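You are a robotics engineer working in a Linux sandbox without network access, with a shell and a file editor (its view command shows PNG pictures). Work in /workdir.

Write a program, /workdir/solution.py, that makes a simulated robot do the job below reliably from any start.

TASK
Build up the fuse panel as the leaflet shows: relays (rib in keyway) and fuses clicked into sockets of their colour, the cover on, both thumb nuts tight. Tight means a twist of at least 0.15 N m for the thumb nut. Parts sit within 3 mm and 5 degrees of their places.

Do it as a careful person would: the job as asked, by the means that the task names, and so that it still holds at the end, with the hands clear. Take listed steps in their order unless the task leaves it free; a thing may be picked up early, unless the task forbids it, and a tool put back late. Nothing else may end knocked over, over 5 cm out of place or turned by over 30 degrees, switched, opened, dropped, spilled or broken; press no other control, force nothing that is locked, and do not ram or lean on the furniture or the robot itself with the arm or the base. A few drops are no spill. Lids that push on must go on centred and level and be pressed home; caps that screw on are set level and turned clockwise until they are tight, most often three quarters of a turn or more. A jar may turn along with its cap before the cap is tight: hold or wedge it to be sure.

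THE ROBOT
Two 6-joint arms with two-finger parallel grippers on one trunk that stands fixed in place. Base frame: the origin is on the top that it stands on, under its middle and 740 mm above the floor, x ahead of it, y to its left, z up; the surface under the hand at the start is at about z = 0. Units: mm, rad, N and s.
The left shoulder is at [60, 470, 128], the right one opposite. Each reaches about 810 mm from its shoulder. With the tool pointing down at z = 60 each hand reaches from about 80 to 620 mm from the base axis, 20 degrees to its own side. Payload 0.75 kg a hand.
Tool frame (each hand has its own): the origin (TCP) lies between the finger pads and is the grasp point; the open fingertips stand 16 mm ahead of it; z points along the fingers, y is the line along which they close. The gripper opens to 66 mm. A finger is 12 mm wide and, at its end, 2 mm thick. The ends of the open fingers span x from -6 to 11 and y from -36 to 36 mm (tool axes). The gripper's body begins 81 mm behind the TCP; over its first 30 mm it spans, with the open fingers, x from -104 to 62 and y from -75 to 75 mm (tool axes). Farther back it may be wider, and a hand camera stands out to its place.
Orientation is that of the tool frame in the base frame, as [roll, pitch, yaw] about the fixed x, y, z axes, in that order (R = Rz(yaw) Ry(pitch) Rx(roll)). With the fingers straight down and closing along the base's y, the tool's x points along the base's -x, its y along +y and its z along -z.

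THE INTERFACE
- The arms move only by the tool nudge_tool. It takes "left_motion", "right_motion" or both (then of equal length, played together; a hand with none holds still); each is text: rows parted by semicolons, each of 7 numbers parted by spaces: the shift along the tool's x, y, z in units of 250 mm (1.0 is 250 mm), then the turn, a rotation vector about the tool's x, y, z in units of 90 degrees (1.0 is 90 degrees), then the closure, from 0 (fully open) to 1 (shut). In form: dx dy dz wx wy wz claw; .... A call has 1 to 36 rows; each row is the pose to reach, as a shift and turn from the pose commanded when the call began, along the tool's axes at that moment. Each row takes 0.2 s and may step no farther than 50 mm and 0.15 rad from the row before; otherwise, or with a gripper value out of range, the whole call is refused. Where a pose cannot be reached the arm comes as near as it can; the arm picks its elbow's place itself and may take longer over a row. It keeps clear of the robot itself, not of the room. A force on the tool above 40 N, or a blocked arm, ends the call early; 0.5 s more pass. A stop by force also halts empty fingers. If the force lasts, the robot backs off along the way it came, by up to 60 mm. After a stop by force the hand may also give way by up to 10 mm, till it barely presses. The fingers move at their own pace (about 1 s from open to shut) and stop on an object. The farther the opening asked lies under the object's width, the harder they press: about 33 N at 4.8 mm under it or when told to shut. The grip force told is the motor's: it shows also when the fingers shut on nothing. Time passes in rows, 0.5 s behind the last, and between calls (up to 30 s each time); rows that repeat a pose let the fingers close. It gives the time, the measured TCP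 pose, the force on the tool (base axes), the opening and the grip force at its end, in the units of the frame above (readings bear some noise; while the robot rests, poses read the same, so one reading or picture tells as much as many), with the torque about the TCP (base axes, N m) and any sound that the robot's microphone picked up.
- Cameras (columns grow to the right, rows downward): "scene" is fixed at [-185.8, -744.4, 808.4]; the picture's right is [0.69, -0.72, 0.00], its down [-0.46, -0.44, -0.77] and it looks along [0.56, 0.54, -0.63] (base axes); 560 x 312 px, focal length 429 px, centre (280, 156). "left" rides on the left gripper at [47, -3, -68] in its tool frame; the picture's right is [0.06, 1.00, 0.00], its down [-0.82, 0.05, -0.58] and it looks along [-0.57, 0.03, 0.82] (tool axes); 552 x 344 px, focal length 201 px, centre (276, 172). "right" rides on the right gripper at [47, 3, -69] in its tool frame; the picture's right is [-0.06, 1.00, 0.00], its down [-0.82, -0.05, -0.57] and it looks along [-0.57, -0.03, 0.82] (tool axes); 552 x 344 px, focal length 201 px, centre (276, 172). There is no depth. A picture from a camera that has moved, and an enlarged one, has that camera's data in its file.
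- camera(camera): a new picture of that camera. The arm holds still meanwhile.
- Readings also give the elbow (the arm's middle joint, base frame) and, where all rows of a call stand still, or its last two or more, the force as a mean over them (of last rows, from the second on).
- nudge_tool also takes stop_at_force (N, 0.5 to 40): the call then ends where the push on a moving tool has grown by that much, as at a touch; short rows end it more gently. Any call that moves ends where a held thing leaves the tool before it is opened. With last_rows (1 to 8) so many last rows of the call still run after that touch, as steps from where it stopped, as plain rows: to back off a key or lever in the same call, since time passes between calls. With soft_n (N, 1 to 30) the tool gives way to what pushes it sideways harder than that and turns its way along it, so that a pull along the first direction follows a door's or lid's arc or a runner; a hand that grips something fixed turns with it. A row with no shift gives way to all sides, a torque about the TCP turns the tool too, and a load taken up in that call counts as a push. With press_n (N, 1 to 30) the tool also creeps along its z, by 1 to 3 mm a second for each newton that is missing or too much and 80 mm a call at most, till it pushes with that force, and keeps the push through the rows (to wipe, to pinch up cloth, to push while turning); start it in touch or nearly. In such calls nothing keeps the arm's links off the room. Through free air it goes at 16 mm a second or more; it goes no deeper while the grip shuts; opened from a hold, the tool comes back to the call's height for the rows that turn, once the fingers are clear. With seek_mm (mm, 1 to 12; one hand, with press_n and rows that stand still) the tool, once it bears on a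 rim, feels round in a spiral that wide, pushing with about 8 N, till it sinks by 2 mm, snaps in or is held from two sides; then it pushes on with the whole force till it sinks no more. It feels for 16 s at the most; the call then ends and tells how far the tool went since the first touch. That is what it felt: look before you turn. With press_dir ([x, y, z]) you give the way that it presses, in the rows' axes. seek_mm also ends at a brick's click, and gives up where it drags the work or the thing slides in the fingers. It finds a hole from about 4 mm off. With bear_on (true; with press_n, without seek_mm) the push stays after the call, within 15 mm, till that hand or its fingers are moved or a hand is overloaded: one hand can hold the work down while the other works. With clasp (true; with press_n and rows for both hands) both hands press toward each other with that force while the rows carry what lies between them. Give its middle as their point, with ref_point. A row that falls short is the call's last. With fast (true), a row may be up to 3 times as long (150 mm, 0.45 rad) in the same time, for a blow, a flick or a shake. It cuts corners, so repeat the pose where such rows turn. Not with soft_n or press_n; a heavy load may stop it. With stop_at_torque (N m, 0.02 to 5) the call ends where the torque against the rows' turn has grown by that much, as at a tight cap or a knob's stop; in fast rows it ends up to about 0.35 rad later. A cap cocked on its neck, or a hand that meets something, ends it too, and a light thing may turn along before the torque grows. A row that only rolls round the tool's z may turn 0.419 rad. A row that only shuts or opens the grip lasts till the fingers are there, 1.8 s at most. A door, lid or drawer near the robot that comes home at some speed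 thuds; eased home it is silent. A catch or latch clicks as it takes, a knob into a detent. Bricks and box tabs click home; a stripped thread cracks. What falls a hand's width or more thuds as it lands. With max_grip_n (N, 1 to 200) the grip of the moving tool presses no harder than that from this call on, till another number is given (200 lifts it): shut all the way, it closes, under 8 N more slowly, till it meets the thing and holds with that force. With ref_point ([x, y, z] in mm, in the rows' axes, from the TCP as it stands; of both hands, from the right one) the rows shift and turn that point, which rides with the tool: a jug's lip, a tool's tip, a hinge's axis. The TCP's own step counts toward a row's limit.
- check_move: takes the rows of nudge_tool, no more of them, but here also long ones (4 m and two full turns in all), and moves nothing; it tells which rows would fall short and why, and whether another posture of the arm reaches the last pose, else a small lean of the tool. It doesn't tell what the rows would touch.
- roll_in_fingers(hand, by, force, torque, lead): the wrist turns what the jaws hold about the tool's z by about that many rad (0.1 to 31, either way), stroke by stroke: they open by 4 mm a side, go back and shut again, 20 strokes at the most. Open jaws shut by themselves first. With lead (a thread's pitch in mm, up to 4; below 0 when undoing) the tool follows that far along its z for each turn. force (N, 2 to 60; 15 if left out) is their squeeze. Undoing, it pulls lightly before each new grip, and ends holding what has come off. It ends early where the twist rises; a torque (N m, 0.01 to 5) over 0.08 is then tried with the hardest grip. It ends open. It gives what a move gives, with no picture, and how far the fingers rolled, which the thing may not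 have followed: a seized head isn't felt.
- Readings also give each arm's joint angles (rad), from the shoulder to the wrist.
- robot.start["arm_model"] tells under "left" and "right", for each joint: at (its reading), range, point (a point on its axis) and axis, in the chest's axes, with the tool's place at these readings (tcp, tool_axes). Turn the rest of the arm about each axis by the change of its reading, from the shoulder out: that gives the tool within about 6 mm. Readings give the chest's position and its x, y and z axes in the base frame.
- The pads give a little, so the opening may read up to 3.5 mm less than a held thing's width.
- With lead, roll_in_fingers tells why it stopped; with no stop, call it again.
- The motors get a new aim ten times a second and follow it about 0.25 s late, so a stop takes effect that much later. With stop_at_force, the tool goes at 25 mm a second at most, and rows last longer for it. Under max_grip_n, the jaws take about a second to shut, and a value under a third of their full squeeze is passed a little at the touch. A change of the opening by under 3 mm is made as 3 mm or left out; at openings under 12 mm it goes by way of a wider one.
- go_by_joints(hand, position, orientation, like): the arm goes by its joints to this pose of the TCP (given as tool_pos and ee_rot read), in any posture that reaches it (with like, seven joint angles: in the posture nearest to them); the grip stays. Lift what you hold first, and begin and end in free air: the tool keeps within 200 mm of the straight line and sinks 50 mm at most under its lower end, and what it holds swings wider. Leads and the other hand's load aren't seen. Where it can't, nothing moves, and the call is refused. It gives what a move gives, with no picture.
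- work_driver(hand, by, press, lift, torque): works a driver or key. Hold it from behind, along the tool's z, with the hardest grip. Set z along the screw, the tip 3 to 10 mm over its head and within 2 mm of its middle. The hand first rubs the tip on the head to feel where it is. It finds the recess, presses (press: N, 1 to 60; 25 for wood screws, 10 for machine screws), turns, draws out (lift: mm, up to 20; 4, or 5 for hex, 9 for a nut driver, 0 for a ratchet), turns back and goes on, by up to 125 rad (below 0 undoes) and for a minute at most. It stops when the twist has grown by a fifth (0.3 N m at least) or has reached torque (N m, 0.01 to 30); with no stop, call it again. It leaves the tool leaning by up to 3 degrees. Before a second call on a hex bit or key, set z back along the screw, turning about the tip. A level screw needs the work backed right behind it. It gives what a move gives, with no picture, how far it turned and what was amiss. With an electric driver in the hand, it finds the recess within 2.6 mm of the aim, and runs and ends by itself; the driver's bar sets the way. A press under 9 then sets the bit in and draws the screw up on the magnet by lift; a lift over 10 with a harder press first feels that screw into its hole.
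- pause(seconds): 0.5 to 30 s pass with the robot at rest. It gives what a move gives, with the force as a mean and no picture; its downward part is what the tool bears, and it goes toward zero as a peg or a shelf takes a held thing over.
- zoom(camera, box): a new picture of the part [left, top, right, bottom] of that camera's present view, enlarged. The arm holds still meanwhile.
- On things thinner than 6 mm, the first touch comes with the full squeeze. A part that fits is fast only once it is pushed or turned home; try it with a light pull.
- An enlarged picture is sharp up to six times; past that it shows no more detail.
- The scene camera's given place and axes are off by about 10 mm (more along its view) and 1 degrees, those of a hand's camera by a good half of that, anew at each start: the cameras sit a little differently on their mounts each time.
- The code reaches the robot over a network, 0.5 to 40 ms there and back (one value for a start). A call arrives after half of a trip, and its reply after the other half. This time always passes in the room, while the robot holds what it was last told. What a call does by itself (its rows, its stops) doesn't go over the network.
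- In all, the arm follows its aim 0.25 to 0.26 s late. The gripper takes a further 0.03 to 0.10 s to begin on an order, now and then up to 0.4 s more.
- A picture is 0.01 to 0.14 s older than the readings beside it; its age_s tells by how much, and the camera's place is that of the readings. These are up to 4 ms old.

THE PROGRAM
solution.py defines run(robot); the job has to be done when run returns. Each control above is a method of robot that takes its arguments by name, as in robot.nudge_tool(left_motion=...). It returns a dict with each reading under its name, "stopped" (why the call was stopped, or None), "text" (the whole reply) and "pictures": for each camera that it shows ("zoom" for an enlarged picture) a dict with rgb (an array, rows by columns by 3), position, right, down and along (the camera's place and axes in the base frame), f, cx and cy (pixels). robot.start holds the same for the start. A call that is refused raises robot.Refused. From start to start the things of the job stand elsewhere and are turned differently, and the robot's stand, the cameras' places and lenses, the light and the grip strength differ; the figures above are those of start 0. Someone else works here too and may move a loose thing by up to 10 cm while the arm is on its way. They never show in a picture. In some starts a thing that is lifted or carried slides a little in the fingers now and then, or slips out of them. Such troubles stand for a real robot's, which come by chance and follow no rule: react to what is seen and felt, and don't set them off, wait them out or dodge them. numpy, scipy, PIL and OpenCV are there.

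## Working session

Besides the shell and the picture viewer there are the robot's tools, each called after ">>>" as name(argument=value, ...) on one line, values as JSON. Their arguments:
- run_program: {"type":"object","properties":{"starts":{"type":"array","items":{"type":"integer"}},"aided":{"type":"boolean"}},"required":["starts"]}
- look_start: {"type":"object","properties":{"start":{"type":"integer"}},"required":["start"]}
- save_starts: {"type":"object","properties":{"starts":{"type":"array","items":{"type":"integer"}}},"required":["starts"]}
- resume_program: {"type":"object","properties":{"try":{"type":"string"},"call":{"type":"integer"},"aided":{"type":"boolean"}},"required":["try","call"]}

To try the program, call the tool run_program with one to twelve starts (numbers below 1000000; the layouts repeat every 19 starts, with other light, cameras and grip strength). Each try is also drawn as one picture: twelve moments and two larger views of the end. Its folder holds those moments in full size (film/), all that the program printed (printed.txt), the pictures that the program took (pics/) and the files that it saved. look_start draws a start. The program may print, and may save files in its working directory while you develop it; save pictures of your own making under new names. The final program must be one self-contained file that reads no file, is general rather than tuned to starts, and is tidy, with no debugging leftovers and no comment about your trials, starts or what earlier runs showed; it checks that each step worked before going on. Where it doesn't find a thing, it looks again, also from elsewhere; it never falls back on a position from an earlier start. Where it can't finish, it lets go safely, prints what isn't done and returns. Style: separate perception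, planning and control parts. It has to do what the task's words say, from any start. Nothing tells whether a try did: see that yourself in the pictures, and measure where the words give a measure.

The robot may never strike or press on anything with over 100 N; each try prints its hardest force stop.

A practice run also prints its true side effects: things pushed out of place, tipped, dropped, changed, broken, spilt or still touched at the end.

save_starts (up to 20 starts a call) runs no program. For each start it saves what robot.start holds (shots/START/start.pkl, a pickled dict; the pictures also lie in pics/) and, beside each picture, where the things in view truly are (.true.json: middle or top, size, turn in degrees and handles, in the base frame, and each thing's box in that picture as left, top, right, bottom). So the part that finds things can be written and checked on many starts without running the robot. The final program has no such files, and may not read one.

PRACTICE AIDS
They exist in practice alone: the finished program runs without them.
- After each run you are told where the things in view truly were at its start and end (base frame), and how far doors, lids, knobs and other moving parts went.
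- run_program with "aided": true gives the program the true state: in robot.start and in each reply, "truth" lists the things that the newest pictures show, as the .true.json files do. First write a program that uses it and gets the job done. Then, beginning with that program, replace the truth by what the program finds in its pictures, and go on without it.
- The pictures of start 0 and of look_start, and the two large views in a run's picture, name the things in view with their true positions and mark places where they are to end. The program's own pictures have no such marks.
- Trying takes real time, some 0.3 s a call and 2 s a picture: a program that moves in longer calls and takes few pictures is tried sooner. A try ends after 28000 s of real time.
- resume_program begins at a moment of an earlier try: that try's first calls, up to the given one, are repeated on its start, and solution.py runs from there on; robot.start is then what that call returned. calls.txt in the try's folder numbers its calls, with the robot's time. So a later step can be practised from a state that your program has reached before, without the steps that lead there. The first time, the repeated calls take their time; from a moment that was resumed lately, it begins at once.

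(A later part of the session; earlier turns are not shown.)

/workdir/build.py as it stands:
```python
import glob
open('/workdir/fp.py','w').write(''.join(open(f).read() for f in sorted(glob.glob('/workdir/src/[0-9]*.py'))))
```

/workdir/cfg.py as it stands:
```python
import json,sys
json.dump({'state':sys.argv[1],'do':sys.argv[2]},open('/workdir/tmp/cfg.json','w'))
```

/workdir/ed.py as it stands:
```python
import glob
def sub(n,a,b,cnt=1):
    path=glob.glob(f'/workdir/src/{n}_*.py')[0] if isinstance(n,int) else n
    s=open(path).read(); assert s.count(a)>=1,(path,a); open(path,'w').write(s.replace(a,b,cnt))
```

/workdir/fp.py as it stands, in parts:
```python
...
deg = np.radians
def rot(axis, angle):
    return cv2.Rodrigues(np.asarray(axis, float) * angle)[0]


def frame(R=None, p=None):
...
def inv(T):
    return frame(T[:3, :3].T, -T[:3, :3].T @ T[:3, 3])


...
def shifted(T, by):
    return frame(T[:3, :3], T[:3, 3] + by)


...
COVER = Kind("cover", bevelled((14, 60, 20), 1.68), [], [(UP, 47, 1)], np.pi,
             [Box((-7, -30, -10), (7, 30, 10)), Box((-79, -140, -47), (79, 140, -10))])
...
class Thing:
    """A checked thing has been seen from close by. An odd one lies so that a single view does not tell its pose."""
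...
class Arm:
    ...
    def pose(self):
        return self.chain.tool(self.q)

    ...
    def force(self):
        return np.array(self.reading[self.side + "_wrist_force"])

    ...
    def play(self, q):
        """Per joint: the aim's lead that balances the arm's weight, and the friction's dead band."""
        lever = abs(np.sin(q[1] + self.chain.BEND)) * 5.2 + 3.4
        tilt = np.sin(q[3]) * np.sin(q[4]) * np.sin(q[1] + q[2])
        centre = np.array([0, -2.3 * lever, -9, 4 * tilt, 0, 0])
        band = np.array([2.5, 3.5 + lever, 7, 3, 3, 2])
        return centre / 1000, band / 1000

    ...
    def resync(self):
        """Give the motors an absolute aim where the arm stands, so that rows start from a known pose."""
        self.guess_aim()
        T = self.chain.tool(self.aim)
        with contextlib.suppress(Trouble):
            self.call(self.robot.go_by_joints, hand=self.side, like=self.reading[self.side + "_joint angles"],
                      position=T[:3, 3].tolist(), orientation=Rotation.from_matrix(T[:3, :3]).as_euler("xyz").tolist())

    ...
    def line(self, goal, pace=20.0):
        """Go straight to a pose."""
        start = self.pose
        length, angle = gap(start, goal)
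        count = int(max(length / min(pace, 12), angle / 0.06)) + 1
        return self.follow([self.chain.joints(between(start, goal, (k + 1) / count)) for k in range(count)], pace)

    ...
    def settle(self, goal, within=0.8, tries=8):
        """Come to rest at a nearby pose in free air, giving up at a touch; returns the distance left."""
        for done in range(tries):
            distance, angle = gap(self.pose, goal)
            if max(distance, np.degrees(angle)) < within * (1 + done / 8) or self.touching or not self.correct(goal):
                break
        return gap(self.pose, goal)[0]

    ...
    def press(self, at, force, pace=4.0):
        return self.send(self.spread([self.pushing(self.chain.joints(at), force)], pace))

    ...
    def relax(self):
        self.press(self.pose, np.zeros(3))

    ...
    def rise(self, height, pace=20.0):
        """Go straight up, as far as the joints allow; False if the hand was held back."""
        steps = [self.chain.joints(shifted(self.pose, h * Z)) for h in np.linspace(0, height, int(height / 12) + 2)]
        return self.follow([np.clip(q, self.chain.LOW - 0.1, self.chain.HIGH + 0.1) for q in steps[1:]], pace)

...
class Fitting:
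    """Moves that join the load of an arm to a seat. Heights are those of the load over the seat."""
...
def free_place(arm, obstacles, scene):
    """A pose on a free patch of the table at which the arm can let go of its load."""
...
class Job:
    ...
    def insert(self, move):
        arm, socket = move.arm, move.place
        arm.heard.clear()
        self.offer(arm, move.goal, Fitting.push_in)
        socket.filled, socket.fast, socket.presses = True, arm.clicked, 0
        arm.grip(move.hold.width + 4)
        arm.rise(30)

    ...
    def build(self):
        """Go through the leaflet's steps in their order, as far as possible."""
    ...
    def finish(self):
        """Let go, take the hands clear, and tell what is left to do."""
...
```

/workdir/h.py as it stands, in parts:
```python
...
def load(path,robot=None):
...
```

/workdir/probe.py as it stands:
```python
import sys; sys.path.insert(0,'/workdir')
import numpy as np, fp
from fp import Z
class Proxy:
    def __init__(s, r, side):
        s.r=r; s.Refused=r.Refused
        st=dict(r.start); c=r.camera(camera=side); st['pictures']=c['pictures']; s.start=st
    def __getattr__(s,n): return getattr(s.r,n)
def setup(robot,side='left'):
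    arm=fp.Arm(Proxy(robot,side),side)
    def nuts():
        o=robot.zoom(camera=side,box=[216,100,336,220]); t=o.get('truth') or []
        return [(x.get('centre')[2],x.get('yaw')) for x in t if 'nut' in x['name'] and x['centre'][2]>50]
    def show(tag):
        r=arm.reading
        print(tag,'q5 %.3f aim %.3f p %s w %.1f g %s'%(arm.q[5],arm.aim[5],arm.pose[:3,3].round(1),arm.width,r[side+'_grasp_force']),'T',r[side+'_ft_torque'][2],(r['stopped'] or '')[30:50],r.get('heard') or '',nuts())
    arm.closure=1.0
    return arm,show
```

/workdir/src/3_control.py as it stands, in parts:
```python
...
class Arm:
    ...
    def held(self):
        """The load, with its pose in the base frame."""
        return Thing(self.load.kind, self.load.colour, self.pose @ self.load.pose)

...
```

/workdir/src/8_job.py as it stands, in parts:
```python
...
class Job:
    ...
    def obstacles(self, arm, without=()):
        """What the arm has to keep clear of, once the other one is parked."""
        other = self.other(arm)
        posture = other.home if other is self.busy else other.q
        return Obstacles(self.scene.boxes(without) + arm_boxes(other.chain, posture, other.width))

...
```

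```bash
cd /workdir && python3 - <<'EOF'
import numpy as np,cv2
ims=[]
for n in (1243,1247,1264,1284,1288,1307,1320,1321,1352,1356,1372,1374,1376,1377,1390,1391,1412,1413,1434,1438):
    im=cv2.resize(cv2.imread(f'runs/066_start331/pics/{n}_zoom.png'),(300,200)); cv2.putText(im,str(n),(3,14),0,.5,(0,255,255),1); ims.append(im)
cv2.imwrite('tmp/g.png',np.vstack([np.hstack(ims[i:i+5]) for i in range(0,len(ims),5)]))
EOF
sed -n '1,162p' src/5_scene.py | sed -n '14,135p'; sed -n '60,82p;125,200p' src/7_moves.py
```

```text
        self.steps = leaflet_steps()
        self.places = [place for step in self.steps for place in step]
        self.things, self.fixtures, self.clutter = [], [], []
        self.failed_tools = []

    def fitted(self):
        return [place.content(self.panel) for place in self.places if place.filled]

    def panel_boxes(self):
        boxes = [box.at(self.panel) for box in PANEL_BOXES]
        return boxes + [box for thing in self.fitted() for box in thing.boxes()[:2 if thing.kind is COVER else 1]]

    def boxes(self, without=()):
        """All obstacles. Until the table is surveyed, the arms keep high and do not reach far beyond the panel."""
        if self.table is None:
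            far = 400 if self.panel is None else self.panel[0, 3] + 180
            return robot_boxes() + [Box((far, -800, 0), (800, 300, 300)), Box((0, -700, 0), (700, 700, 60))]
        things = [box for thing in self.things + self.fixtures if thing not in without for box in thing.boxes()]
        return robot_boxes() + self.panel_boxes() + self.clutter + things

    def survey(self, views):
        """Take stock from views that cover the table."""
        chart = Chart(views)
        self.table, self.fixtures, self.things = chart.table(), [], []
        for kind, span in ((LEAFLET, 46), (RACKS[0], 90), (RACKS[1], 90)):
            fixture = chart.search(kind, deg(np.arange(-span, span, 2)))
            if fixture.score > 0.9:
                fixture.pose = fit_footprint(views, fixture)
                self.fixtures.append(fixture)
                chart.explain(fixture.hulls(5)[0])
        self.update(views)
        for box in self.boxes():
            chart.explain(box.corners(25 + box.corners()[:, 2].max() / 3))
        self.clutter = chart.clutter(self.table)

    def of_kind(self, kind):
        return [thing for thing in self.things if thing.kind is kind]

    def odd_things(self):
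        return [thing for thing in self.things if thing.odd]

    def racks(self):
        return [fixture for fixture in self.fixtures if fixture.kind in RACKS]

    def on_panel(self, thing):
        return thing.place[2] > PANEL_HEIGHT and self.panel_boxes()[0].beside(thing.place) < 4

    def rack_around(self, thing):
        """The rack in which a part's blades stick, or None."""
        upright = thing.kind in (FUSE, RELAY) and thing.pose[2, 2] > 0.9 and thing.place[2] > RACK_HEIGHT
        return next((rack for rack in self.racks() if upright and rack.boxes()[0].beside(thing.place) < 12), None)

    def credible(self, thing):
        """Whether a find is beyond doubt. Glare can look like a part, above all on the panel."""
        return thing.odd or thing.score > 0.6 and not self.on_panel(thing)

    def hiding_places(self):
        """Points on the big things and near the robot's body, where a single view easily overlooks a small thing."""
        boxes = self.panel_boxes()[:1] + [thing.boxes()[-1] for thing in self.racks() + self.of_kind(COVER)]
        points = [apply(box.pose, side * box.half * (box.half == box.half.max()) / 2) for box in boxes for side in (-1, 1)]
        return points + [np.array([x, side * y, 0.0]) for x, y in ((55, 65), (0, 165), (0, 300)) for side in (-1, 1)]

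    def neighbours(self, thing):
        """The small things near a thing, nearest first."""
        away = {other: norm(other.place - thing.place) for other in self.things if other.kind is not COVER}
        return sorted((other for other in away if other is not thing and away[other] < 80), key=away.get)

    def distrust(self, tool):
        """A cost for tool poses that are like those with which something failed."""
        return sum(2.0 for failed in self.failed_tools if all(np.less(gap(failed, tool), (25, 0.3))))

    def count_as_loose(self, socket):
        """Take the part in a socket for one that still has to be put in."""
        part = socket.content(self.panel, socket.started / 2)
        part.checked, socket.filled = True, False
        self.things.append(part)

    def missing(self, things):
        """How many of each sort of thing the rest of the job needs beyond the given ones."""
        needed = [(place.colour, place.kind) for place in self.places if not place.filled]
        return collections.Counter(needed) - collections.Counter(thing.sort for thing in things)

    def find_cover(self, views):
        """The cover in a list, if its handle shows with room for the rest of it."""
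        others = Obstacles(robot_boxes() + self.panel_boxes() + [box for thing in self.fixtures for box in thing.boxes()])
        covers = [cover for cover in find_things(views, "dark", [COVER], self.table)
                  if others.clearance(cover.boxes()[1].skin(20)) > -12
                  and cv2.pointPolygonTest(self.table, cover.place[:2], True) > 60]
        return sorted(covers, key=lambda cover: -cover.score)[:1]

    def distractions(self, colour):
        """Convex solids that could pass for a loose thing of that colour, or that hide the table."""
        hulls = [box.corners(4) for box in robot_boxes() + [WIRES.at(self.panel)]]
        hulls += [socket.label_box(self.panel).corners(3) for socket in SOCKETS if socket.colour == colour]
        hulls += [thing.hulls(3)[0] for thing in self.fitted() + self.odd_things()]
        for thing in self.fixtures + self.of_kind(COVER):
            if thing.kind is LEAFLET or colour in ("white", "dark"):
                hulls += thing.hulls(6 if thing.kind is LEAFLET else 3)
        return hulls + [box.corners(4) for box in self.panel_boxes() if colour == "dark"]

    def update(self, views, close=False):
        """Replace what was known by what the views show. Only close ones can tell that a thing has gone."""
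        for rack in self.racks() if close else ():
            rack.pose = fit_footprint(views, rack)
        if self.missing(self.things)["dark", COVER]:
            self.things += self.find_cover([view.without(self.distractions("dark")) for view in views])
        supports = [rack.boxes()[0] for rack in self.racks()] + self.panel_boxes()[:1]
        found, kept = [], self.of_kind(COVER)
        for colour, kinds in COLOURS.items():
            hulls = self.distractions(colour)
            hulls += [corners for thing in found if colour in ("white", "dark") for corners in thing.hulls(3)]
            cleared = [view.without(hulls) for view in views]
            found += find_things(cleared, colour, kinds, self.table, supports)
            for thing in self.things:
                if thing.colour == colour and thing.kind in kinds and not thing.odd:
                    replaced = any(other.colour == colour and norm(other.place - thing.place) < 22 for other in found)
                    if not replaced and not (close and any(view.shows(thing.place) >= 0.8 for view in cleared)):
                        kept.append(thing)
        for thing in found:
            thing.checked = close and max(view.shows(thing.place, 30) for view in views) > 0.9
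        self.take_stock(self.odd_things() + found + kept)

def from_above(tool):
    return tool[2, 2] < -0.5 and abs(tool[2, 1]) < 0.6


def access(arm, tool, obstacles, widths, ease):
    """The widest of the openings with which the hand can come down to a pose, and a cost for tightness; or None.

    ease is how far the joints have to stay from their limits.
    """
    low = arm.chain.joints(tool)
    if arm.chain.slack(low) < ease:
        return None
    high = arm.chain.joints(shifted(tool, HOVER * Z))
    slack = min(arm.chain.slack(low), arm.chain.slack(high))
    if slack < ease or abs(high - low).max() > 0.5:
        return None
    for width in widths:
        hand = hand_points(width)
        if room(arm.chain, low, obstacles, hand, 8.0) > 0 and room(arm.chain, high, obstacles, hand, 8.0) > 3:
            clear = obstacles.clearance(apply(tool, hand[0]), hand[1], 8.0)
            return width, 1 / (0.5 + clear) + 0.04 / (0.04 + slack) + (widths[0] - width) / 8
    return None

    """Plans the moves of one thing. obstacles holds, for each arm, everything but that thing."""

    def __init__(self, thing, obstacles, scene):
        self.thing, self.obstacles, self.scene = thing, obstacles, scene
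        self.surroundings = next(iter(obstacles.values()))

    def take(self, pose, arm, hold, ease=0.2):
        """The start of a move for the thing at a pose on the table, or None."""
        tool = pose @ hold.tool
        found = from_above(tool) and access(arm, tool, self.obstacles[arm], hold.width + np.array([14, 9, 5]), ease)
        if not found:
            return None
        slant = max(0, tool[2, 2] + 0.65) * 8 + 6 * tool[2, 1] ** 2
        cramped = max(0, into_body(arm, tool, found[0]) - 3) / 2
        return Move(self.thing, arm, hold, found[0], found[1] + hold.cost + slant + cramped + self.scene.distrust(tool))

    def takes(self, holds):
        """The ways to take the thing where it lies, best first."""
        moves = [move for arm in self.obstacles for hold in holds if (move := self.take(self.thing.pose, arm, hold, 0.0))]
        return sorted(moves, key=lambda move: move.cost)

    def best_seat(self, arm, hold, places):
        """Seat, place and cost for the part in that hold, or None."""
        seats = []
        for place in places:
            for seat in place.seats(self.scene.panel):
                tool = seat @ hold.tool
                if found := access(arm, shifted(tool, place.started * Z), self.obstacles[arm], [hold.width + 3], 0.1):
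                    cramped = into_body(arm, shifted(tool, RUN_UP + HOVER * Z), found[0]) / 4
                    seats.append((seat, place, found[1] + 1 + hold.tool[2, 2] + cramped + self.scene.distrust(tool)))
        return min(seats, key=lambda one: one[2], default=None)

    def straight_in(self, places):
        """The best move that ends in one of the places, or None."""
        return cheapest(take.to(*seat) for take in self.takes(FITTING_HOLDS[self.thing.kind])
                        if (seat := self.best_seat(take.arm, take.hold, places)))

    def out_of_rack(self, rack):
        """The best move from a rack to a free spot, with the other hand on the rack; or None."""
        inner, top = rack.kind.size[:2] / 2 - 12, RACK_HEIGHT / 2 + 2
        supports = sorted(((cost + norm(spot - self.thing.place) / 15, arm, tool)
                           for spot in Box((*-inner, top), (*inner, top), rack.pose).skin(24)
                           for cost, arm, tool in touches(spot, self.obstacles, 0.1)[::3]), key=lambda one: one[0])
        takes = []
        for take in self.takes(DEEP_HOLDS[self.thing.kind]):
            chain, grasp = take.arm.chain, self.thing.pose @ take.hold.tool
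            swept = [chain.joints(rocked(shifted(grasp, up * Z), way)) for up in (0, 25) for way in (-1, 1)]
            taker = Obstacles(box for q in swept for box in arm_boxes(chain, q, take.hold.width))
            for cost, arm, tool in supports:
                if arm is not take.arm and access(arm, tool, taker, [0], 0.1):
                    take.support, take.cost = tool, take.cost + cost
                    takes.append(take)
                    break
        return self.lay_down(self.resting_poses(24), takes) if takes else None

    @functools.cache
    def free_spots(self, count):
        """Free patches of the table with their costs; roomy patches near the panel are best."""
        grid = [np.array([x, y, 10.0]) for x in range(90, 500, 20) for y in range(-400, 460, 20)]
        rated = [(norm(spot - self.scene.panel[:3, 3]) / 12 - clear, spot) for spot in grid
                 if (clear := self.surroundings.clearance(spot[None], 0, 65)) > 34 and norm(spot - self.thing.place) > 30]
        spots = []
        for cost, spot in sorted(rated, key=lambda one: one[0]):
            if len(spots) < count and all(norm(spot - other) > 50 for _, other in spots):
                spots.append((cost / 30 + 1.5, spot))
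        return spots

    def resting_poses(self, count):
        """Costs and poses for the thing on its usual side on free spots. An upturned nut has to go by way of its rim."""
        rests = self.thing.kind.usual_rests
        if self.thing.kind is NUT and self.thing.pose[2, 2] < -0.3:
            rests = [(rot(axis, np.pi / 2), 12) for axis in (X, -X, Y, -Y)]
        return [(cost, frame(rot(Z, yaw) @ R, [spot[0], spot[1], height]))
                for cost, spot in self.free_spots(count) for R, height in rests for yaw in deg(np.arange(0, 360, 30))]

    def lay_down(self, poses, takes=None):[ WARN:0@0.008] global loadsave.cpp:275 findDecoder imread_('runs/066_start331/pics/1243_zoom.png'): can't open/read file: check file path/integrity
Traceback (most recent call last):
  File "<stdin>", line 4, in <module>
cv2.error: OpenCV(4.12.0) /io/opencv/modules/imgproc/src/resize.cpp:4208: error: (-215:Assertion failed) !ssize.empty() in function 'resize'
```

View /workdir/tmp/g.png

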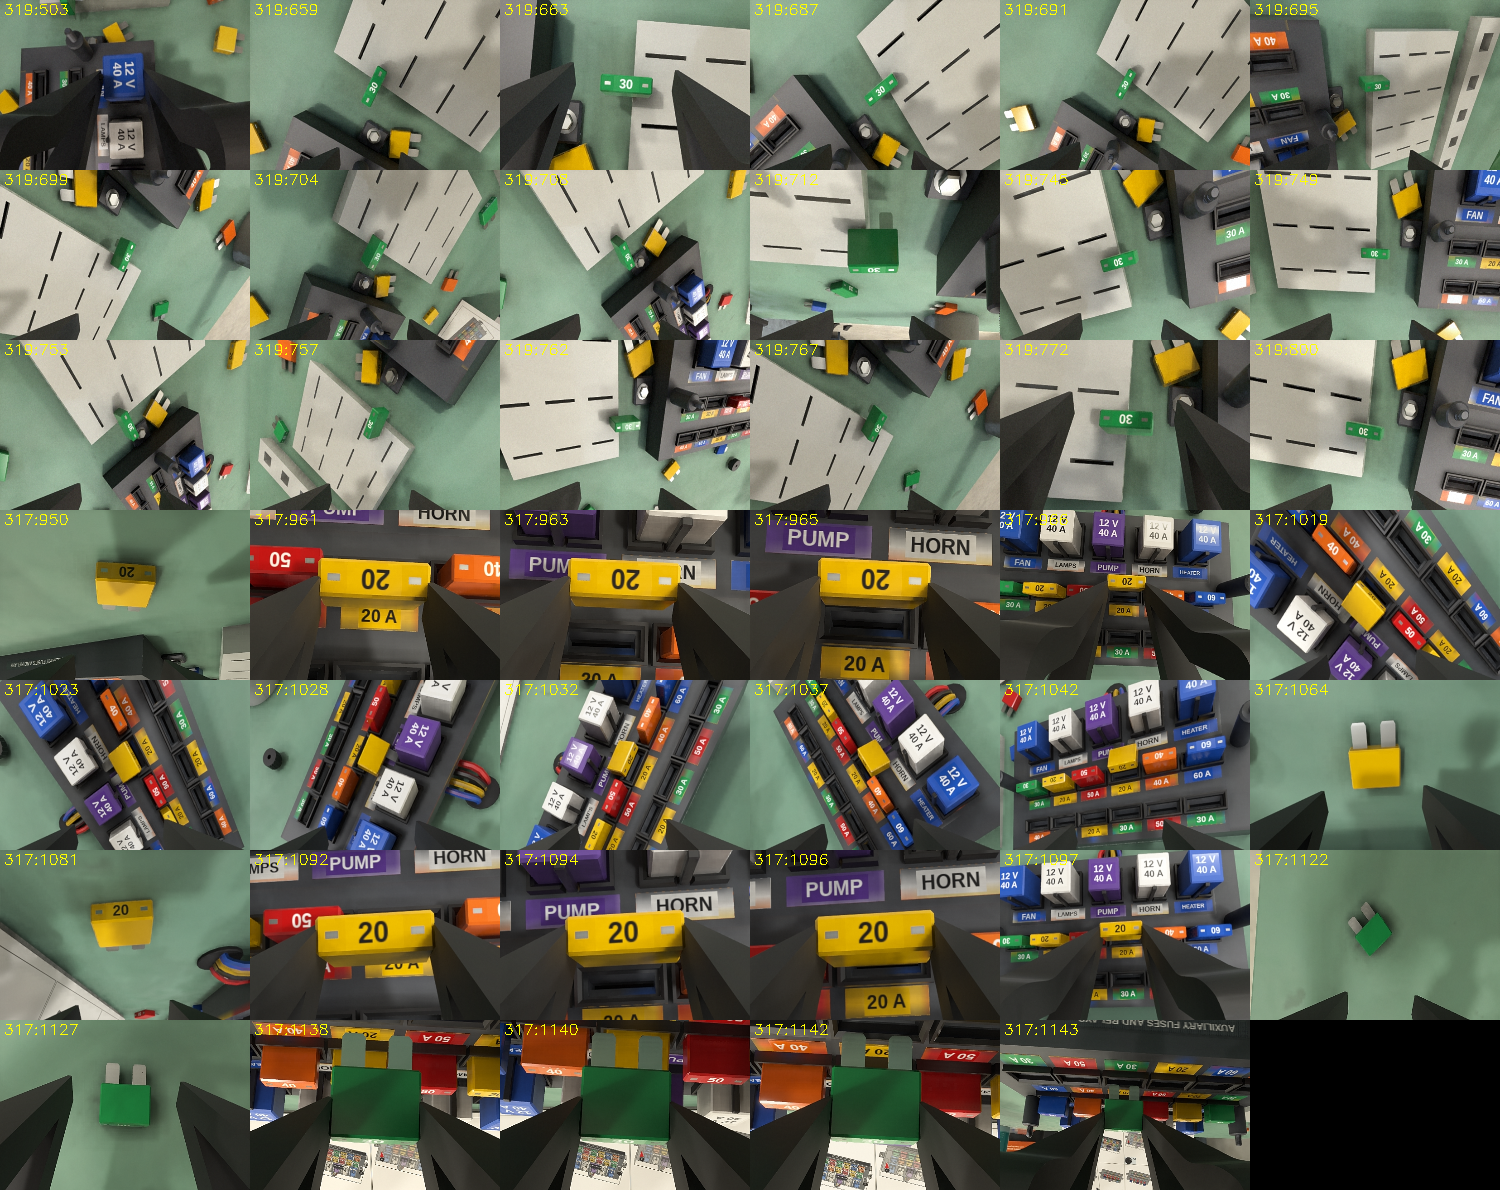

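```bash
cd /workdir && python3 - <<'EOF'
import numpy as np,cv2,glob
num=lambda f:int(f.split('/')[-1].split('_')[0])
fs=[f for f in sorted(glob.glob('runs/066_start331/pics/*.png'),key=num) if 1200<num(f)<1440]
print([num(f) for f in fs], len(glob.glob('runs/066_start331/pics/*.png')))
ims=[]
for f in fs[-20:]:
    im=cv2.resize(cv2.imread(f),(280,180)); cv2.putText(im,str(num(f)),(3,14),0,.5,(0,255,255),1); ims.append(im)
while len(ims)%5: ims.append(ims[0]*0)
cv2.imwrite('tmp/g2.png',np.vstack([np.hstack(ims[i:i+5]) for i in range(0,len(ims),5)]))
EOF
```

```text
[1203, 1205, 1207, 1208, 1234, 1238, 1263, 1275, 1277, 1279, 1280, 1307, 1312, 1329, 1333, 1337, 1341, 1345, 1349, 1353, 1373, 1382, 1384, 1386, 1387, 1418, 1422, 1438] 294
```

```bash
cd /workdir && python3 - <<'EOF'
import numpy as np,cv2,glob
num=lambda f:int(f.split('/')[-1].split('_')[0])
fs=[f for f in sorted(glob.glob('runs/066_start331/pics/*.png'),key=num) if 1410<num(f)<1510]
print([num(f) for f in fs])
ims=[]
for f in [fs[i] for i in (0,1,2,4,5,8,9,12,13)]:
    im=cv2.resize(cv2.imread(f),(400,260)); im=(255*(im/255.)**0.7).astype('uint8'); cv2.putText(im,str(num(f)),(3,14),0,.5,(0,255,255),1); ims.append(im)
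cv2.imwrite('tmp/g2.png',np.vstack([np.hstack(ims[i:i+3]) for i in range(0,len(ims),3)]))
EOF
```

```text
[1418, 1422, 1438, 1440, 1442, 1443, 1452, 1454, 1456, 1457, 1475, 1477, 1479, 1480, 1501, 1505]
```

View /workdir/tmp/g2.png

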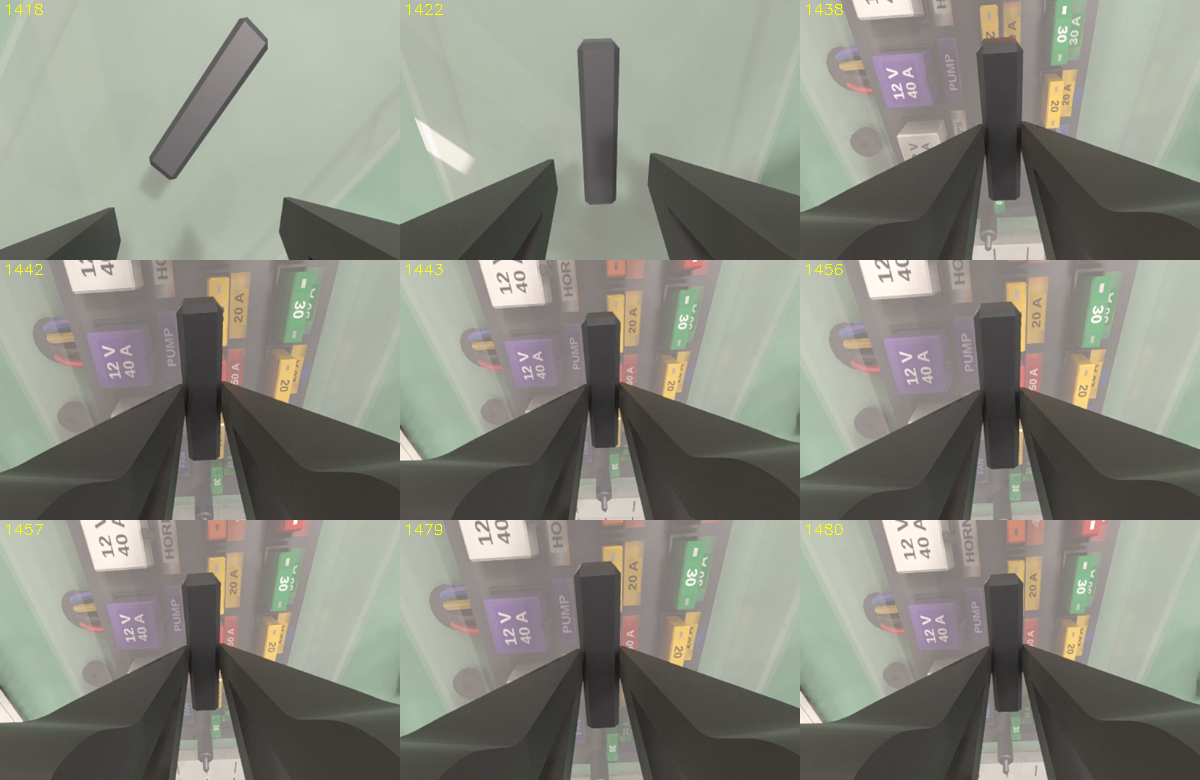

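```bash
cd /workdir && grep -n "^STUD_HEIGHT\|PLATE_HEIGHT *[,=]\|^PANEL_HEIGHT" src/2_shapes.py; cat > solution.py <<'EOF'
import sys; sys.path.insert(0,'/workdir')
from probe import *
from fp import frame,X,shifted
def run(robot):
    arm,_=setup(robot,'right')
    def show(tag):
        t=robot.camera(camera='scene').get('truth') or []
        print(tag,arm.pose[:3,3].round(1),arm.force,arm.width,[(x['centre'],x['yaw'],x.get('tilt'),x.get('foot_top_z')) for x in t if 'cover' in x['name']])
    show('start'); arm.resync(); show('resync')
    at=arm.pose
    for f in (0,8,-8,0):
        arm.press(at,f*X-8*Z); show('press %d'%f)
EOF
```

```text
8:PANEL_HEIGHT = 34.0
10:POST_HEIGHT, PLATE_HEIGHT, STUD_HEIGHT = 31.5, 33.5, 43.7
```

>>> resume_program(try="066_start331", call=1383, aided=true)

```text
start 331: the program ran to its end; ended at 1892 s after 12 calls; force stops 0; side effects: aux cover is still touched; picture: runs/067_start331/film.png
truly, at the start (base frame, mm): panel cover middle [386.0, -476.0, 29.0], turned 42.0 degrees; blue relay middle [514.0, 385.0, 14.0], turned 47.0 degrees; white relay middle [425.0, 108.0, 14.0], turned -133.0 degrees; purple relay middle [220.0, 406.0, 14.0], turned -149.0 degrees; white relay middle [311.0, 385.0, 14.0], turned -26.0 degrees; blue relay middle [69.0, 68.0, 14.0], turned 89.0 degrees; green blade fuse middle [395.0, 180.0, 5.0], turned -180.0 degrees; yellow blade fuse middle [285.0, 446.0, 5.0], turned -156.0 degrees; red blade fuse middle [122.0, -120.0, 5.0], turned 33.0 degrees; yellow blade fuse middle [440.0, 233.0, 5.0], turned 144.0 degrees; orange blade fuse middle [523.0, 204.0, 5.0], turned 126.0 degrees; blue blade fuse middle [522.0, 282.0, 5.0], turned 47.0 degrees; orange blade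 fuse middle [445.0, 17.0, 5.0], turned -156.0 degrees; blue blade fuse middle [413.0, 268.0, 5.0], turned 163.0 degrees; yellow blade fuse middle [440.0, -177.0, 5.0], turned 82.0 degrees; green blade fuse middle [299.0, 124.0, 6.0], turned -69.0 degrees
truly, at the end (base frame, mm): panel cover middle [274.0, -49.0, 59.0], turned 90.0 degrees; blue relay middle [314.0, 39.0, 41.0], turned -90.0 degrees; white relay middle [314.0, -95.0, 41.0], turned -90.0 degrees; purple relay middle [314.0, -50.0, 42.0], turned -90.0 degrees; white relay middle [314.0, -5.0, 41.0], turned -90.0 degrees; green blade fuse middle [226.0, -68.0, 39.0], turned 90.0 degrees; yellow blade fuse middle [264.0, -69.0, 39.0], turned 90.0 degrees; red blade fuse middle [264.0, -32.0, 39.0], turned 90.0 degrees; yellow blade fuse middle [264.0, 6.0, 39.0], turned 90.0 degrees; orange blade fuse middle [226.0, 43.0, 38.0], turned 90.0 degrees; blue blade fuse middle [226.0, 5.0, 39.0], turned 90.0 degrees; orange blade fuse middle [264.0, -105.0, 39.0], turned 90.0 degrees; blue blade fuse middle [264.0, -143.0, 39.0], turned 90.0 degrees; yellow blade fuse middle [226.0, -31.0, 38.0], turned 90.0 degrees; green blade fuse middle [226.0, -143.0, 39.0], turned 90.0 degrees; red blade fuse middle [226.0, -106.0, 39.0], turned 90.0 degrees
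start [275.  -41.   97.8] [-0.2 -0.9  0.3] 13.8 [([276.0, -49.0, 59.0], 90.0, 0, [30.0, 87.0])]
resync [275.  -41.   97.8] [-0.6  0.4 -0.3] 13.8 [([276.0, -49.0, 59.0], 90.0, 0, [30.0, 87.0])]
press 0 [275.  -41.   97.8] [-0.6 -2.2  6.9] 13.8 [([276.0, -49.0, 59.0], 90.0, 0, [30.0, 87.0])]
press 8 [275.8 -42.1  97.6] [-14.1  -4.9   9.9] 13.8 [([276.0, -49.0, 59.0], 90.0, 0, [30.0, 88.0])]
press -8 [273.7 -41.1  97.5] [14.   5.   9.7] 13.8 [([274.0, -49.0, 59.0], 90.0, 0, [30.0, 87.0])]
press 0 [273.5 -41.4  97.7] [1.7 2.3 9.3] 13.8 [([274.0, -49.0, 59.0], 90.0, 0, [30.0, 87.0])]
```

```bash
cd /workdir && grep -n "exec(" -B8 h.py | cut -c1-200 | tail -14; cat > solution.py <<'EOF'
import sys; sys.path.insert(0,'/workdir')
from probe import *
from fp import frame,X,Y,shifted,rot,deg,inv
def run(robot):
    arm,_=setup(robot,'right')
    def truth():
        t=robot.camera(camera='scene').get('truth') or []
        return [(x['centre'],x['yaw'],x.get('tilt')) for x in t if 'cover' in x['name']]
    arm.resync(); T0=shifted(arm.pose,-1*X)
    def about(y,a):
        P=frame(p=[274,y,0]); return P@frame(rot(Z,deg(a)))@inv(P)@T0
    for tag,T in [('both',T0),('none',shifted(T0,9*Y)),('left 1.5',about(77,1.5)),('right -1.5',about(-171,-1.5)),('left -3',about(77,-3)),('right 4',about(-171,4)),('both',T0)]:
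        arm.relax(); arm.rise(22,4.0); arm.line(shifted(T,19*Z)); arm.settle(shifted(T,18*Z),0.5); arm.line(shifted(T,8*Z),5)
        h=lambda: arm.pose[2,3]-T0[2,3]
        arm.press(shifted(T,h()*Z),-4*Z)
        if h()<9.5: arm.line(T,5)
        arm.press(shifted(T,h()*Z),-8*Z); h0=h(); t0=truth()
        at=arm.pose; xs=[]
        for f in (8,-8,8,0):
            arm.press(at,f*X-8*Z); xs.append((round(arm.pose[0,3]-at[0,3],1),round(arm.force[0])))
        print(tag,'h %.1f'%h0,t0,' '.join('%.1f/%d'%x for x in xs),'h %.1f'%h(),truth())
EOF
```

```text
79-        if robot.start.get('time_s',0)>1 and state:
80-            job,robot.n=load('/workdir/'+state,robot)
81-            t=max(a.reading['time_s'] for a in job.arms)
82-            if abs(t-robot.start['time_s'])>8: print('STATE MISMATCH',t,robot.start['time_s'])
83-        else:
84-            if robot.start.get('time_s',0)>1:
85-                robot.start=dict(robot.pause(seconds=.5),pictures={k:robot.camera(camera=k)['pictures'][k] for k in('left','right')})
86-            job=Job(robot); job.attempt(job.get_bearings)
87:        exec(cfg['do'],dict(globals(),job=job,robot=robot))
```

>>> resume_program(try="066_start331", call=1383, aided=true)

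```text
start 331: the program ran to its end; ended at 2076 s after 133 calls; force stops 0; side effects: aux cover is still touched; picture: runs/068_start331/film.png
truly, at the start (base frame, mm): panel cover middle [386.0, -476.0, 29.0], turned 42.0 degrees; blue relay middle [514.0, 385.0, 14.0], turned 47.0 degrees; white relay middle [425.0, 108.0, 14.0], turned -133.0 degrees; purple relay middle [220.0, 406.0, 14.0], turned -149.0 degrees; white relay middle [311.0, 385.0, 14.0], turned -26.0 degrees; blue relay middle [69.0, 68.0, 14.0], turned 89.0 degrees; green blade fuse middle [395.0, 180.0, 5.0], turned -180.0 degrees; yellow blade fuse middle [285.0, 446.0, 5.0], turned -156.0 degrees; red blade fuse middle [122.0, -120.0, 5.0], turned 33.0 degrees; yellow blade fuse middle [440.0, 233.0, 5.0], turned 144.0 degrees; orange blade fuse middle [523.0, 204.0, 5.0], turned 126.0 degrees; blue blade fuse middle [522.0, 282.0, 5.0], turned 47.0 degrees; orange blade fuse middle [445.0, 17.0, 5.0], turned -156.0 degrees; blue blade fuse middle [413.0, 268.0, 5.0], turned 163.0 degrees; yellow blade fuse middle [440.0, -177.0, 5.0], turned 82.0 degrees; green blade fuse middle [299.0, 124.0, 6.0], turned -69.0 degrees
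truly, at the end (base frame, mm): panel cover middle [276.0, -50.0, 59.0], turned 90.0 degrees; blue relay middle [314.0, 39.0, 41.0], turned -90.0 degrees; white relay middle [314.0, -95.0, 41.0], turned -90.0 degrees; purple relay middle [314.0, -50.0, 42.0], turned -90.0 degrees; white relay middle [314.0, -5.0, 41.0], turned -90.0 degrees; green blade fuse middle [226.0, -68.0, 39.0], turned 90.0 degrees; yellow blade fuse middle [264.0, -69.0, 39.0], turned 90.0 degrees; red blade fuse middle [264.0, -32.0, 39.0], turned 90.0 degrees; yellow blade fuse middle [264.0, 6.0, 39.0], turned 90.0 degrees; orange blade fuse middle [264.0, -105.0, 39.0], turned 90.0 degrees; yellow blade fuse middle [226.0, -31.0, 38.0], turned 90.0 degrees; red blade fuse middle [226.0, -106.0, 39.0], turned 90.0 degrees; green blade fuse middle [264.0, 43.0, 39.0], turned 90.0 degrees; thumb nut middle [137.0, -257.0, 8.0], turned 179.0 degrees; thumb nut middle [383.0, 8.0, 8.0], turned -168.0 degrees; fuse carrier middle [295.0, 205.0, 10.0], turned -90.0 degrees
both h 0.3 [([275.0, -50.0, 59.0], 90.0, 0)] 1.2/-14 -0.9/12 1.2/-12 1.4/2 h -0.4 [([276.0, -50.0, 59.0], 90.0, 0)]
none h 12.1 [([279.0, -45.0, 71.0], 89.0, 1)] 20.8/-6 -13.2/5 18.3/-6 10.4/5 h 9.3 [([289.0, -50.0, 70.0], 89.0, 2)]
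left 1.5 h 3.5 [([277.0, -49.0, 65.0], 91.0, 3)] 0.5/-11 -2.9/12 -0.9/-13 -0.9/0 h -2.5 [([276.0, -50.0, 59.0], 90.0, 1)]
right -1.5 h 5.4 [([278.0, -49.0, 67.0], 88.0, 2)] 10.6/-10 -4.3/11 -2.4/-13 -2.7/-1 h -1.6 [([275.0, -50.0, 60.0], 90.0, 1)]
left -3 h 5.4 [([268.0, -50.0, 67.0], 87.0, 2)] 8.0/-6 5.0/17 7.4/-7 6.1/5 h -1.7 [([275.0, -51.0, 59.0], 90.0, 1)]
right 4 h 6.1 [([266.0, -49.0, 67.0], 94.0, 2)] 10.8/-8 7.5/16 9.6/-7 8.9/4 h 3.0 [([275.0, -51.0, 64.0], 90.0, 3)]
both h -2.3 [([274.0, -50.0, 59.0], 90.0, 0)] 2.1/-12 0.2/14 2.2/-11 2.1/0 h -2.4 [([276.0, -50.0, 59.0], 90.0, 0)]
```

```bash
cd /workdir && PYTHONPATH=. python3 - <<'EOF'
from ed import sub
sub(3,'''            self.arm.press(self.at(self.height), -8 * Z)
        self.arm.relax()
        return self.height < 2.5
''','''            self.arm.press(self.at(self.height), -8 * Z)
        down = self.height < 2.5 or self.height < 8.5 and self.side_play() < 4.5
        self.arm.relax()
        return down

    def side_play(self):
        """How far the load can be pushed to and fro while it is pressed down. That also lets a hole find its stud."""
        at, across, reached = self.arm.pose, self.seat[:3, 0], []
        for push in (8, -8, 8):
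            self.arm.press(at, push * across - 8 * Z)
            reached.append(self.arm.pose[:3, 3] @ across)
        self.arm.press(self.arm.pose, -14 * Z)
        return reached[2] - reached[1]
''')
sub(8,'''        self.scene.things.remove(thing)
        arm.load = Thing(''','''        self.scene.things.remove(thing)
        self.taken_from = thing.pose
        arm.load = Thing(''')
sub(8,'''        """Lay the load down on any free patch of the table, much as it is held."""
        pose = free_place(arm, self.obstacles(arm), self.scene)
''','''        """Lay the load down: the cover where it was taken, a small part on any free patch, much as it is held."""
        pose = self.taken_from if arm.load.kind is COVER else free_place(arm, self.obstacles(arm), self.scene)
''')
EOF
sed -n '14,24p;145,156p;189,202p' src/8_job.py
```

```text
    def __init__(self, robot):
        self.robot = robot
        self.arms = [Arm(robot, "left"), Arm(robot, "right")]
        self.calibration = Calibration(self.arms)
        self.scene = Scene()
        self.busy = None
        self.actions = self.troubles = self.hunts = 0
        self.doubts = []

    # ---- getting about

    def inspect(self, point):
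        """Take a close look at the things near a point, and look around if one of them has gone."""
        scene, point = self.scene, np.r_[point[:2], 10.0]
        missing = scene.missing(scene.things).total()
        arm = self.look_at(point, (190, 230, 160, 280), deg(np.arange(0, 360, 60) + 23 * self.troubles))
        scene.update([arm.view(point, 75)], close=True)
        if scene.missing(scene.things).total() > missing:
            self.troubles += 0.5
            self.look_around(point)
        for thing in scene.things:
            thing.checked |= norm(thing.place[:2] - point[:2]) < 25

    def clear_up(self, doubt):
        """Find out what has become of a thing, and what else has changed around its place."""
        scene = self.scene
        others = scene.things = [thing for thing in scene.things if thing is not doubt]
        self.inspect(doubt.place)
        if scene.missing(scene.things):
            self.look_around(doubt.place)
        for thing in list(scene.things):
            new = all(norm(thing.place - other.place) > 10 for other in others if other.sort == thing.sort)
            if new and thing.kind is not COVER and (thing.sort == doubt.sort or not scene.credible(thing)):
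                self.examine(thing)
        away = lambda point: norm(point[:2] - doubt.place[:2])
        nearby = [point for point in scene.hiding_places() if away(point) < 220]
        self.search(*doubt.sort, [doubt.place] + sorted(nearby, key=away))
```

```bash
cd /workdir && PYTHONPATH=. python3 - <<'EOF'
from ed import sub
sub(8,'''        self.busy = None
        self.actions''','''        self.busy = self.taken_from = None
        self.actions''')
EOF
python3 build.py && cp old/dev_wrapper.py solution.py && cat > covertest.py <<'EOF'
import fp
def go(job):
    for step in job.scene.steps[:3]+job.scene.steps[4:]:
        for p in step: p.fast=True
    real=fp.Fitting.lower_onto_studs; play=fp.Fitting.side_play; n=[0]
    def sp(s):
        r=play(s); print('  play %.1f'%r); return r
    def low(s):
        n[0]+=1
        if n[0]>=3: s.seat=fp.shifted(s.seat,-3.5*fp.Z)
        r=real(s); print('offer',n[0],r,'h %.1f'%s.height); return r and n[0]>3
    fp.Fitting.lower_onto_studs=low; fp.Fitting.side_play=sp
    job.build(); job.finish()
EOF
python3 cfg.py '' "import covertest; covertest.go(job)"; grep -n "^import\|^from" h.py
```

```text
2:import fp
3:from dev import *
```

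>>> run_program(starts=[331,320])

```text
start 331: the program ran to its end; ended at 327 s after 287 calls; force stops 0; side effects: none; picture: runs/069_start331/film.png
truly, at the start (base frame, mm): panel cover middle [386.0, -476.0, 29.0], turned 42.0 degrees; blue relay middle [514.0, 385.0, 14.0], turned 47.0 degrees; white relay middle [425.0, 108.0, 14.0], turned -133.0 degrees; purple relay middle [220.0, 406.0, 14.0], turned -149.0 degrees; white relay middle [311.0, 385.0, 14.0], turned -26.0 degrees; blue relay middle [69.0, 68.0, 14.0], turned 89.0 degrees; green blade fuse middle [395.0, 180.0, 5.0], turned -180.0 degrees; yellow blade fuse middle [285.0, 446.0, 5.0], turned -156.0 degrees; red blade fuse middle [122.0, -120.0, 5.0], turned 33.0 degrees; yellow blade fuse middle [440.0, 233.0, 5.0], turned 144.0 degrees; orange blade fuse middle [523.0, 204.0, 5.0], turned 126.0 degrees; blue blade fuse middle [522.0, 282.0, 5.0], turned 47.0 degrees; orange blade fuse middle [445.0, 17.0, 5.0], turned -156.0 degrees; blue blade fuse middle [413.0, 268.0, 5.0], turned 163.0 degrees; yellow blade fuse middle [440.0, -177.0, 5.0], turned 82.0 degrees; green blade fuse middle [299.0, 124.0, 6.0], turned -69.0 degrees
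truly, at the end (base frame, mm): panel cover middle [274.0, -50.0, 59.0], turned -90.0 degrees; blue relay middle [514.0, 385.0, 14.0], turned 47.0 degrees; white relay middle [425.0, 108.0, 14.0], turned -133.0 degrees; purple relay middle [220.0, 406.0, 14.0], turned -149.0 degrees; white relay middle [311.0, 385.0, 14.0], turned -26.0 degrees; blue relay middle [69.0, 68.0, 14.0], turned 89.0 degrees; green blade fuse middle [395.0, 180.0, 5.0], turned -180.0 degrees; yellow blade fuse middle [285.0, 446.0, 5.0], turned -156.0 degrees; red blade fuse middle [122.0, -120.0, 5.0], turned 33.0 degrees; yellow blade fuse middle [440.0, 233.0, 5.0], turned 144.0 degrees; orange blade fuse middle [523.0, 204.0, 5.0], turned 126.0 degrees; blue blade fuse middle [522.0, 282.0, 5.0], turned 47.0 degrees; orange blade fuse middle [445.0, 17.0, 5.0], turned -156.0 degrees; blue blade fuse middle [413.0, 268.0, 5.0], turned 163.0 degrees; yellow blade fuse middle [440.0, -177.0, 5.0], turned 82.0 degrees; green blade fuse middle [299.0, 124.0, 6.0], turned -69.0 degrees
offer 1 True h -1.3
offer 2 True h -1.0
offer 3 True h 2.3
Trouble: the dark cover does not go into its place.
offer 4 True h 1.9
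The fuse panel is built up.
calls 287 sim 327 wall 274 in calls 236 pics 70

start 320: the program ran to its end; ended at 331 s after 292 calls; force stops 0; side effects: none; picture: runs/069_start320/film.png
truly, at the start (base frame, mm): panel cover middle [301.0, -284.0, 29.0], turned -175.0 degrees; white relay middle [415.0, 359.0, 14.0], turned -112.0 degrees; purple relay middle [598.0, 376.0, 14.0], turned 1.0 degrees; white relay middle [417.0, 276.0, 14.0], turned 44.0 degrees; blue relay middle [504.0, 513.0, 14.0], turned -47.0 degrees; green blade fuse middle [116.0, 224.0, 5.0], turned -57.0 degrees; yellow blade fuse middle [536.0, 331.0, 5.0], turned 92.0 degrees; red blade fuse middle [477.0, 345.0, 5.0], turned -63.0 degrees; yellow blade fuse middle [343.0, 204.0, 5.0], turned -3.0 degrees; orange blade fuse middle [434.0, 52.0, 5.0], turned -145.0 degrees; blue blade fuse middle [106.0, 95.0, 5.0], turned 153.0 degrees; orange blade fuse middle [437.0, -19.0, 5.0], turned 85.0 degrees; blue blade fuse middle [153.0, 155.0, 5.0], turned -151.0 degrees; yellow blade fuse middle [218.0, 520.0, 5.0], turned 169.0 degrees; green blade fuse middle [184.0, 225.0, 5.0], turned 80.0 degrees; red blade fuse middle [429.0, 117.0, 5.0], turned -172.0 degrees
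truly, at the end (base frame, mm): panel cover middle [274.0, 49.0, 59.0], turned -90.0 degrees; white relay middle [415.0, 359.0, 14.0], turned -112.0 degrees; purple relay middle [598.0, 376.0, 14.0], turned 1.0 degrees; white relay middle [417.0, 276.0, 14.0], turned 44.0 degrees; blue relay middle [504.0, 513.0, 14.0], turned -47.0 degrees; green blade fuse middle [116.0, 224.0, 5.0], turned -57.0 degrees; yellow blade fuse middle [536.0, 331.0, 5.0], turned 92.0 degrees; red blade fuse middle [477.0, 345.0, 5.0], turned -63.0 degrees; yellow blade fuse middle [343.0, 204.0, 5.0], turned -3.0 degrees; orange blade fuse middle [434.0, 52.0, 5.0], turned -145.0 degrees; blue blade fuse middle [106.0, 95.0, 5.0], turned 153.0 degrees; orange blade fuse middle [437.0, -19.0, 5.0], turned 85.0 degrees; blue blade fuse middle [153.0, 155.0, 5.0], turned -151.0 degrees; yellow blade fuse middle [218.0, 520.0, 5.0], turned 169.0 degrees; green blade fuse middle [184.0, 225.0, 5.0], turned 80.0 degrees; red blade fuse middle [429.0, 117.0, 5.0], turned -172.0 degrees
offer 1 True h -1.8
offer 2 True h -1.8
offer 3 True h 1.4
Trouble: the dark cover does not go into its place.
offer 4 True h 1.2
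The fuse panel is built up.
calls 292 sim 331 wall 282 in calls 244 pics 73
```

```bash
cd /workdir && sed -i 's/if n\[0\]>=3: s.seat=fp.shifted(s.seat,-3.5\*fp.Z)/s.seat=fp.shifted(s.seat,-6*fp.Z)/; s/n\[0\]>3/n[0]>1/' covertest.py && cat covertest.py | tail -6
```

```text
    def low(s):
        n[0]+=1
        s.seat=fp.shifted(s.seat,-6*fp.Z)
        r=real(s); print('offer',n[0],r,'h %.1f'%s.height); return r and n[0]>1
    fp.Fitting.lower_onto_studs=low; fp.Fitting.side_play=sp
    job.build(); job.finish()
```

>>> run_program(starts=[331])

```text
start 331: the program ran to its end; ended at 293 s after 228 calls; force stops 0; side effects: none; picture: runs/070_start331/film.png
truly, at the start (base frame, mm): panel cover middle [386.0, -476.0, 29.0], turned 42.0 degrees; blue relay middle [514.0, 385.0, 14.0], turned 47.0 degrees; white relay middle [425.0, 108.0, 14.0], turned -133.0 degrees; purple relay middle [220.0, 406.0, 14.0], turned -149.0 degrees; white relay middle [311.0, 385.0, 14.0], turned -26.0 degrees; blue relay middle [69.0, 68.0, 14.0], turned 89.0 degrees; green blade fuse middle [395.0, 180.0, 5.0], turned -180.0 degrees; yellow blade fuse middle [285.0, 446.0, 5.0], turned -156.0 degrees; red blade fuse middle [122.0, -120.0, 5.0], turned 33.0 degrees; yellow blade fuse middle [440.0, 233.0, 5.0], turned 144.0 degrees; orange blade fuse middle [523.0, 204.0, 5.0], turned 126.0 degrees; blue blade fuse middle [522.0, 282.0, 5.0], turned 47.0 degrees; orange blade fuse middle [445.0, 17.0, 5.0], turned -156.0 degrees; blue blade fuse middle [413.0, 268.0, 5.0], turned 163.0 degrees; yellow blade fuse middle [440.0, -177.0, 5.0], turned 82.0 degrees; green blade fuse middle [299.0, 124.0, 6.0], turned -69.0 degrees
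truly, at the end (base frame, mm): panel cover middle [274.0, -49.0, 59.0], turned 90.0 degrees; blue relay middle [514.0, 385.0, 14.0], turned 47.0 degrees; white relay middle [425.0, 108.0, 14.0], turned -133.0 degrees; purple relay middle [220.0, 406.0, 14.0], turned -149.0 degrees; white relay middle [311.0, 385.0, 14.0], turned -26.0 degrees; blue relay middle [69.0, 68.0, 14.0], turned 89.0 degrees; green blade fuse middle [395.0, 180.0, 5.0], turned -180.0 degrees; yellow blade fuse middle [285.0, 446.0, 5.0], turned -156.0 degrees; red blade fuse middle [122.0, -120.0, 5.0], turned 33.0 degrees; yellow blade fuse middle [440.0, 233.0, 5.0], turned 144.0 degrees; orange blade fuse middle [523.0, 204.0, 5.0], turned 126.0 degrees; blue blade fuse middle [522.0, 282.0, 5.0], turned 47.0 degrees; orange blade fuse middle [445.0, 17.0, 5.0], turned -156.0 degrees; blue blade fuse middle [413.0, 268.0, 5.0], turned 163.0 degrees; yellow blade fuse middle [440.0, -177.0, 5.0], turned 82.0 degrees; green blade fuse middle [299.0, 124.0, 6.0], turned -69.0 degrees
  play 2.2
offer 1 True h 4.0
  play 1.9
offer 2 True h 4.1
The fuse panel is built up.
calls 228 sim 293 wall 239 in calls 202 pics 61
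```

```bash
cd /workdir && cp fp.py solution.py && cp fp.py old/fp_ctx14b.py && python3 -c "import ast;ast.parse(open('solution.py').read())" && diff old/fp_ctx14a.py solution.py | grep -c '^[<>]'; grep -n "^import\|^from" solution.py
```

```text
19
6:import collections
7:import contextlib
8:import copy
9:import functools
10:import itertools
12:import cv2
13:import numpy as np
14:from scipy.optimize import least_squares
15:from scipy.spatial import ConvexHull
16:from scipy.spatial.transform import Rotation
```

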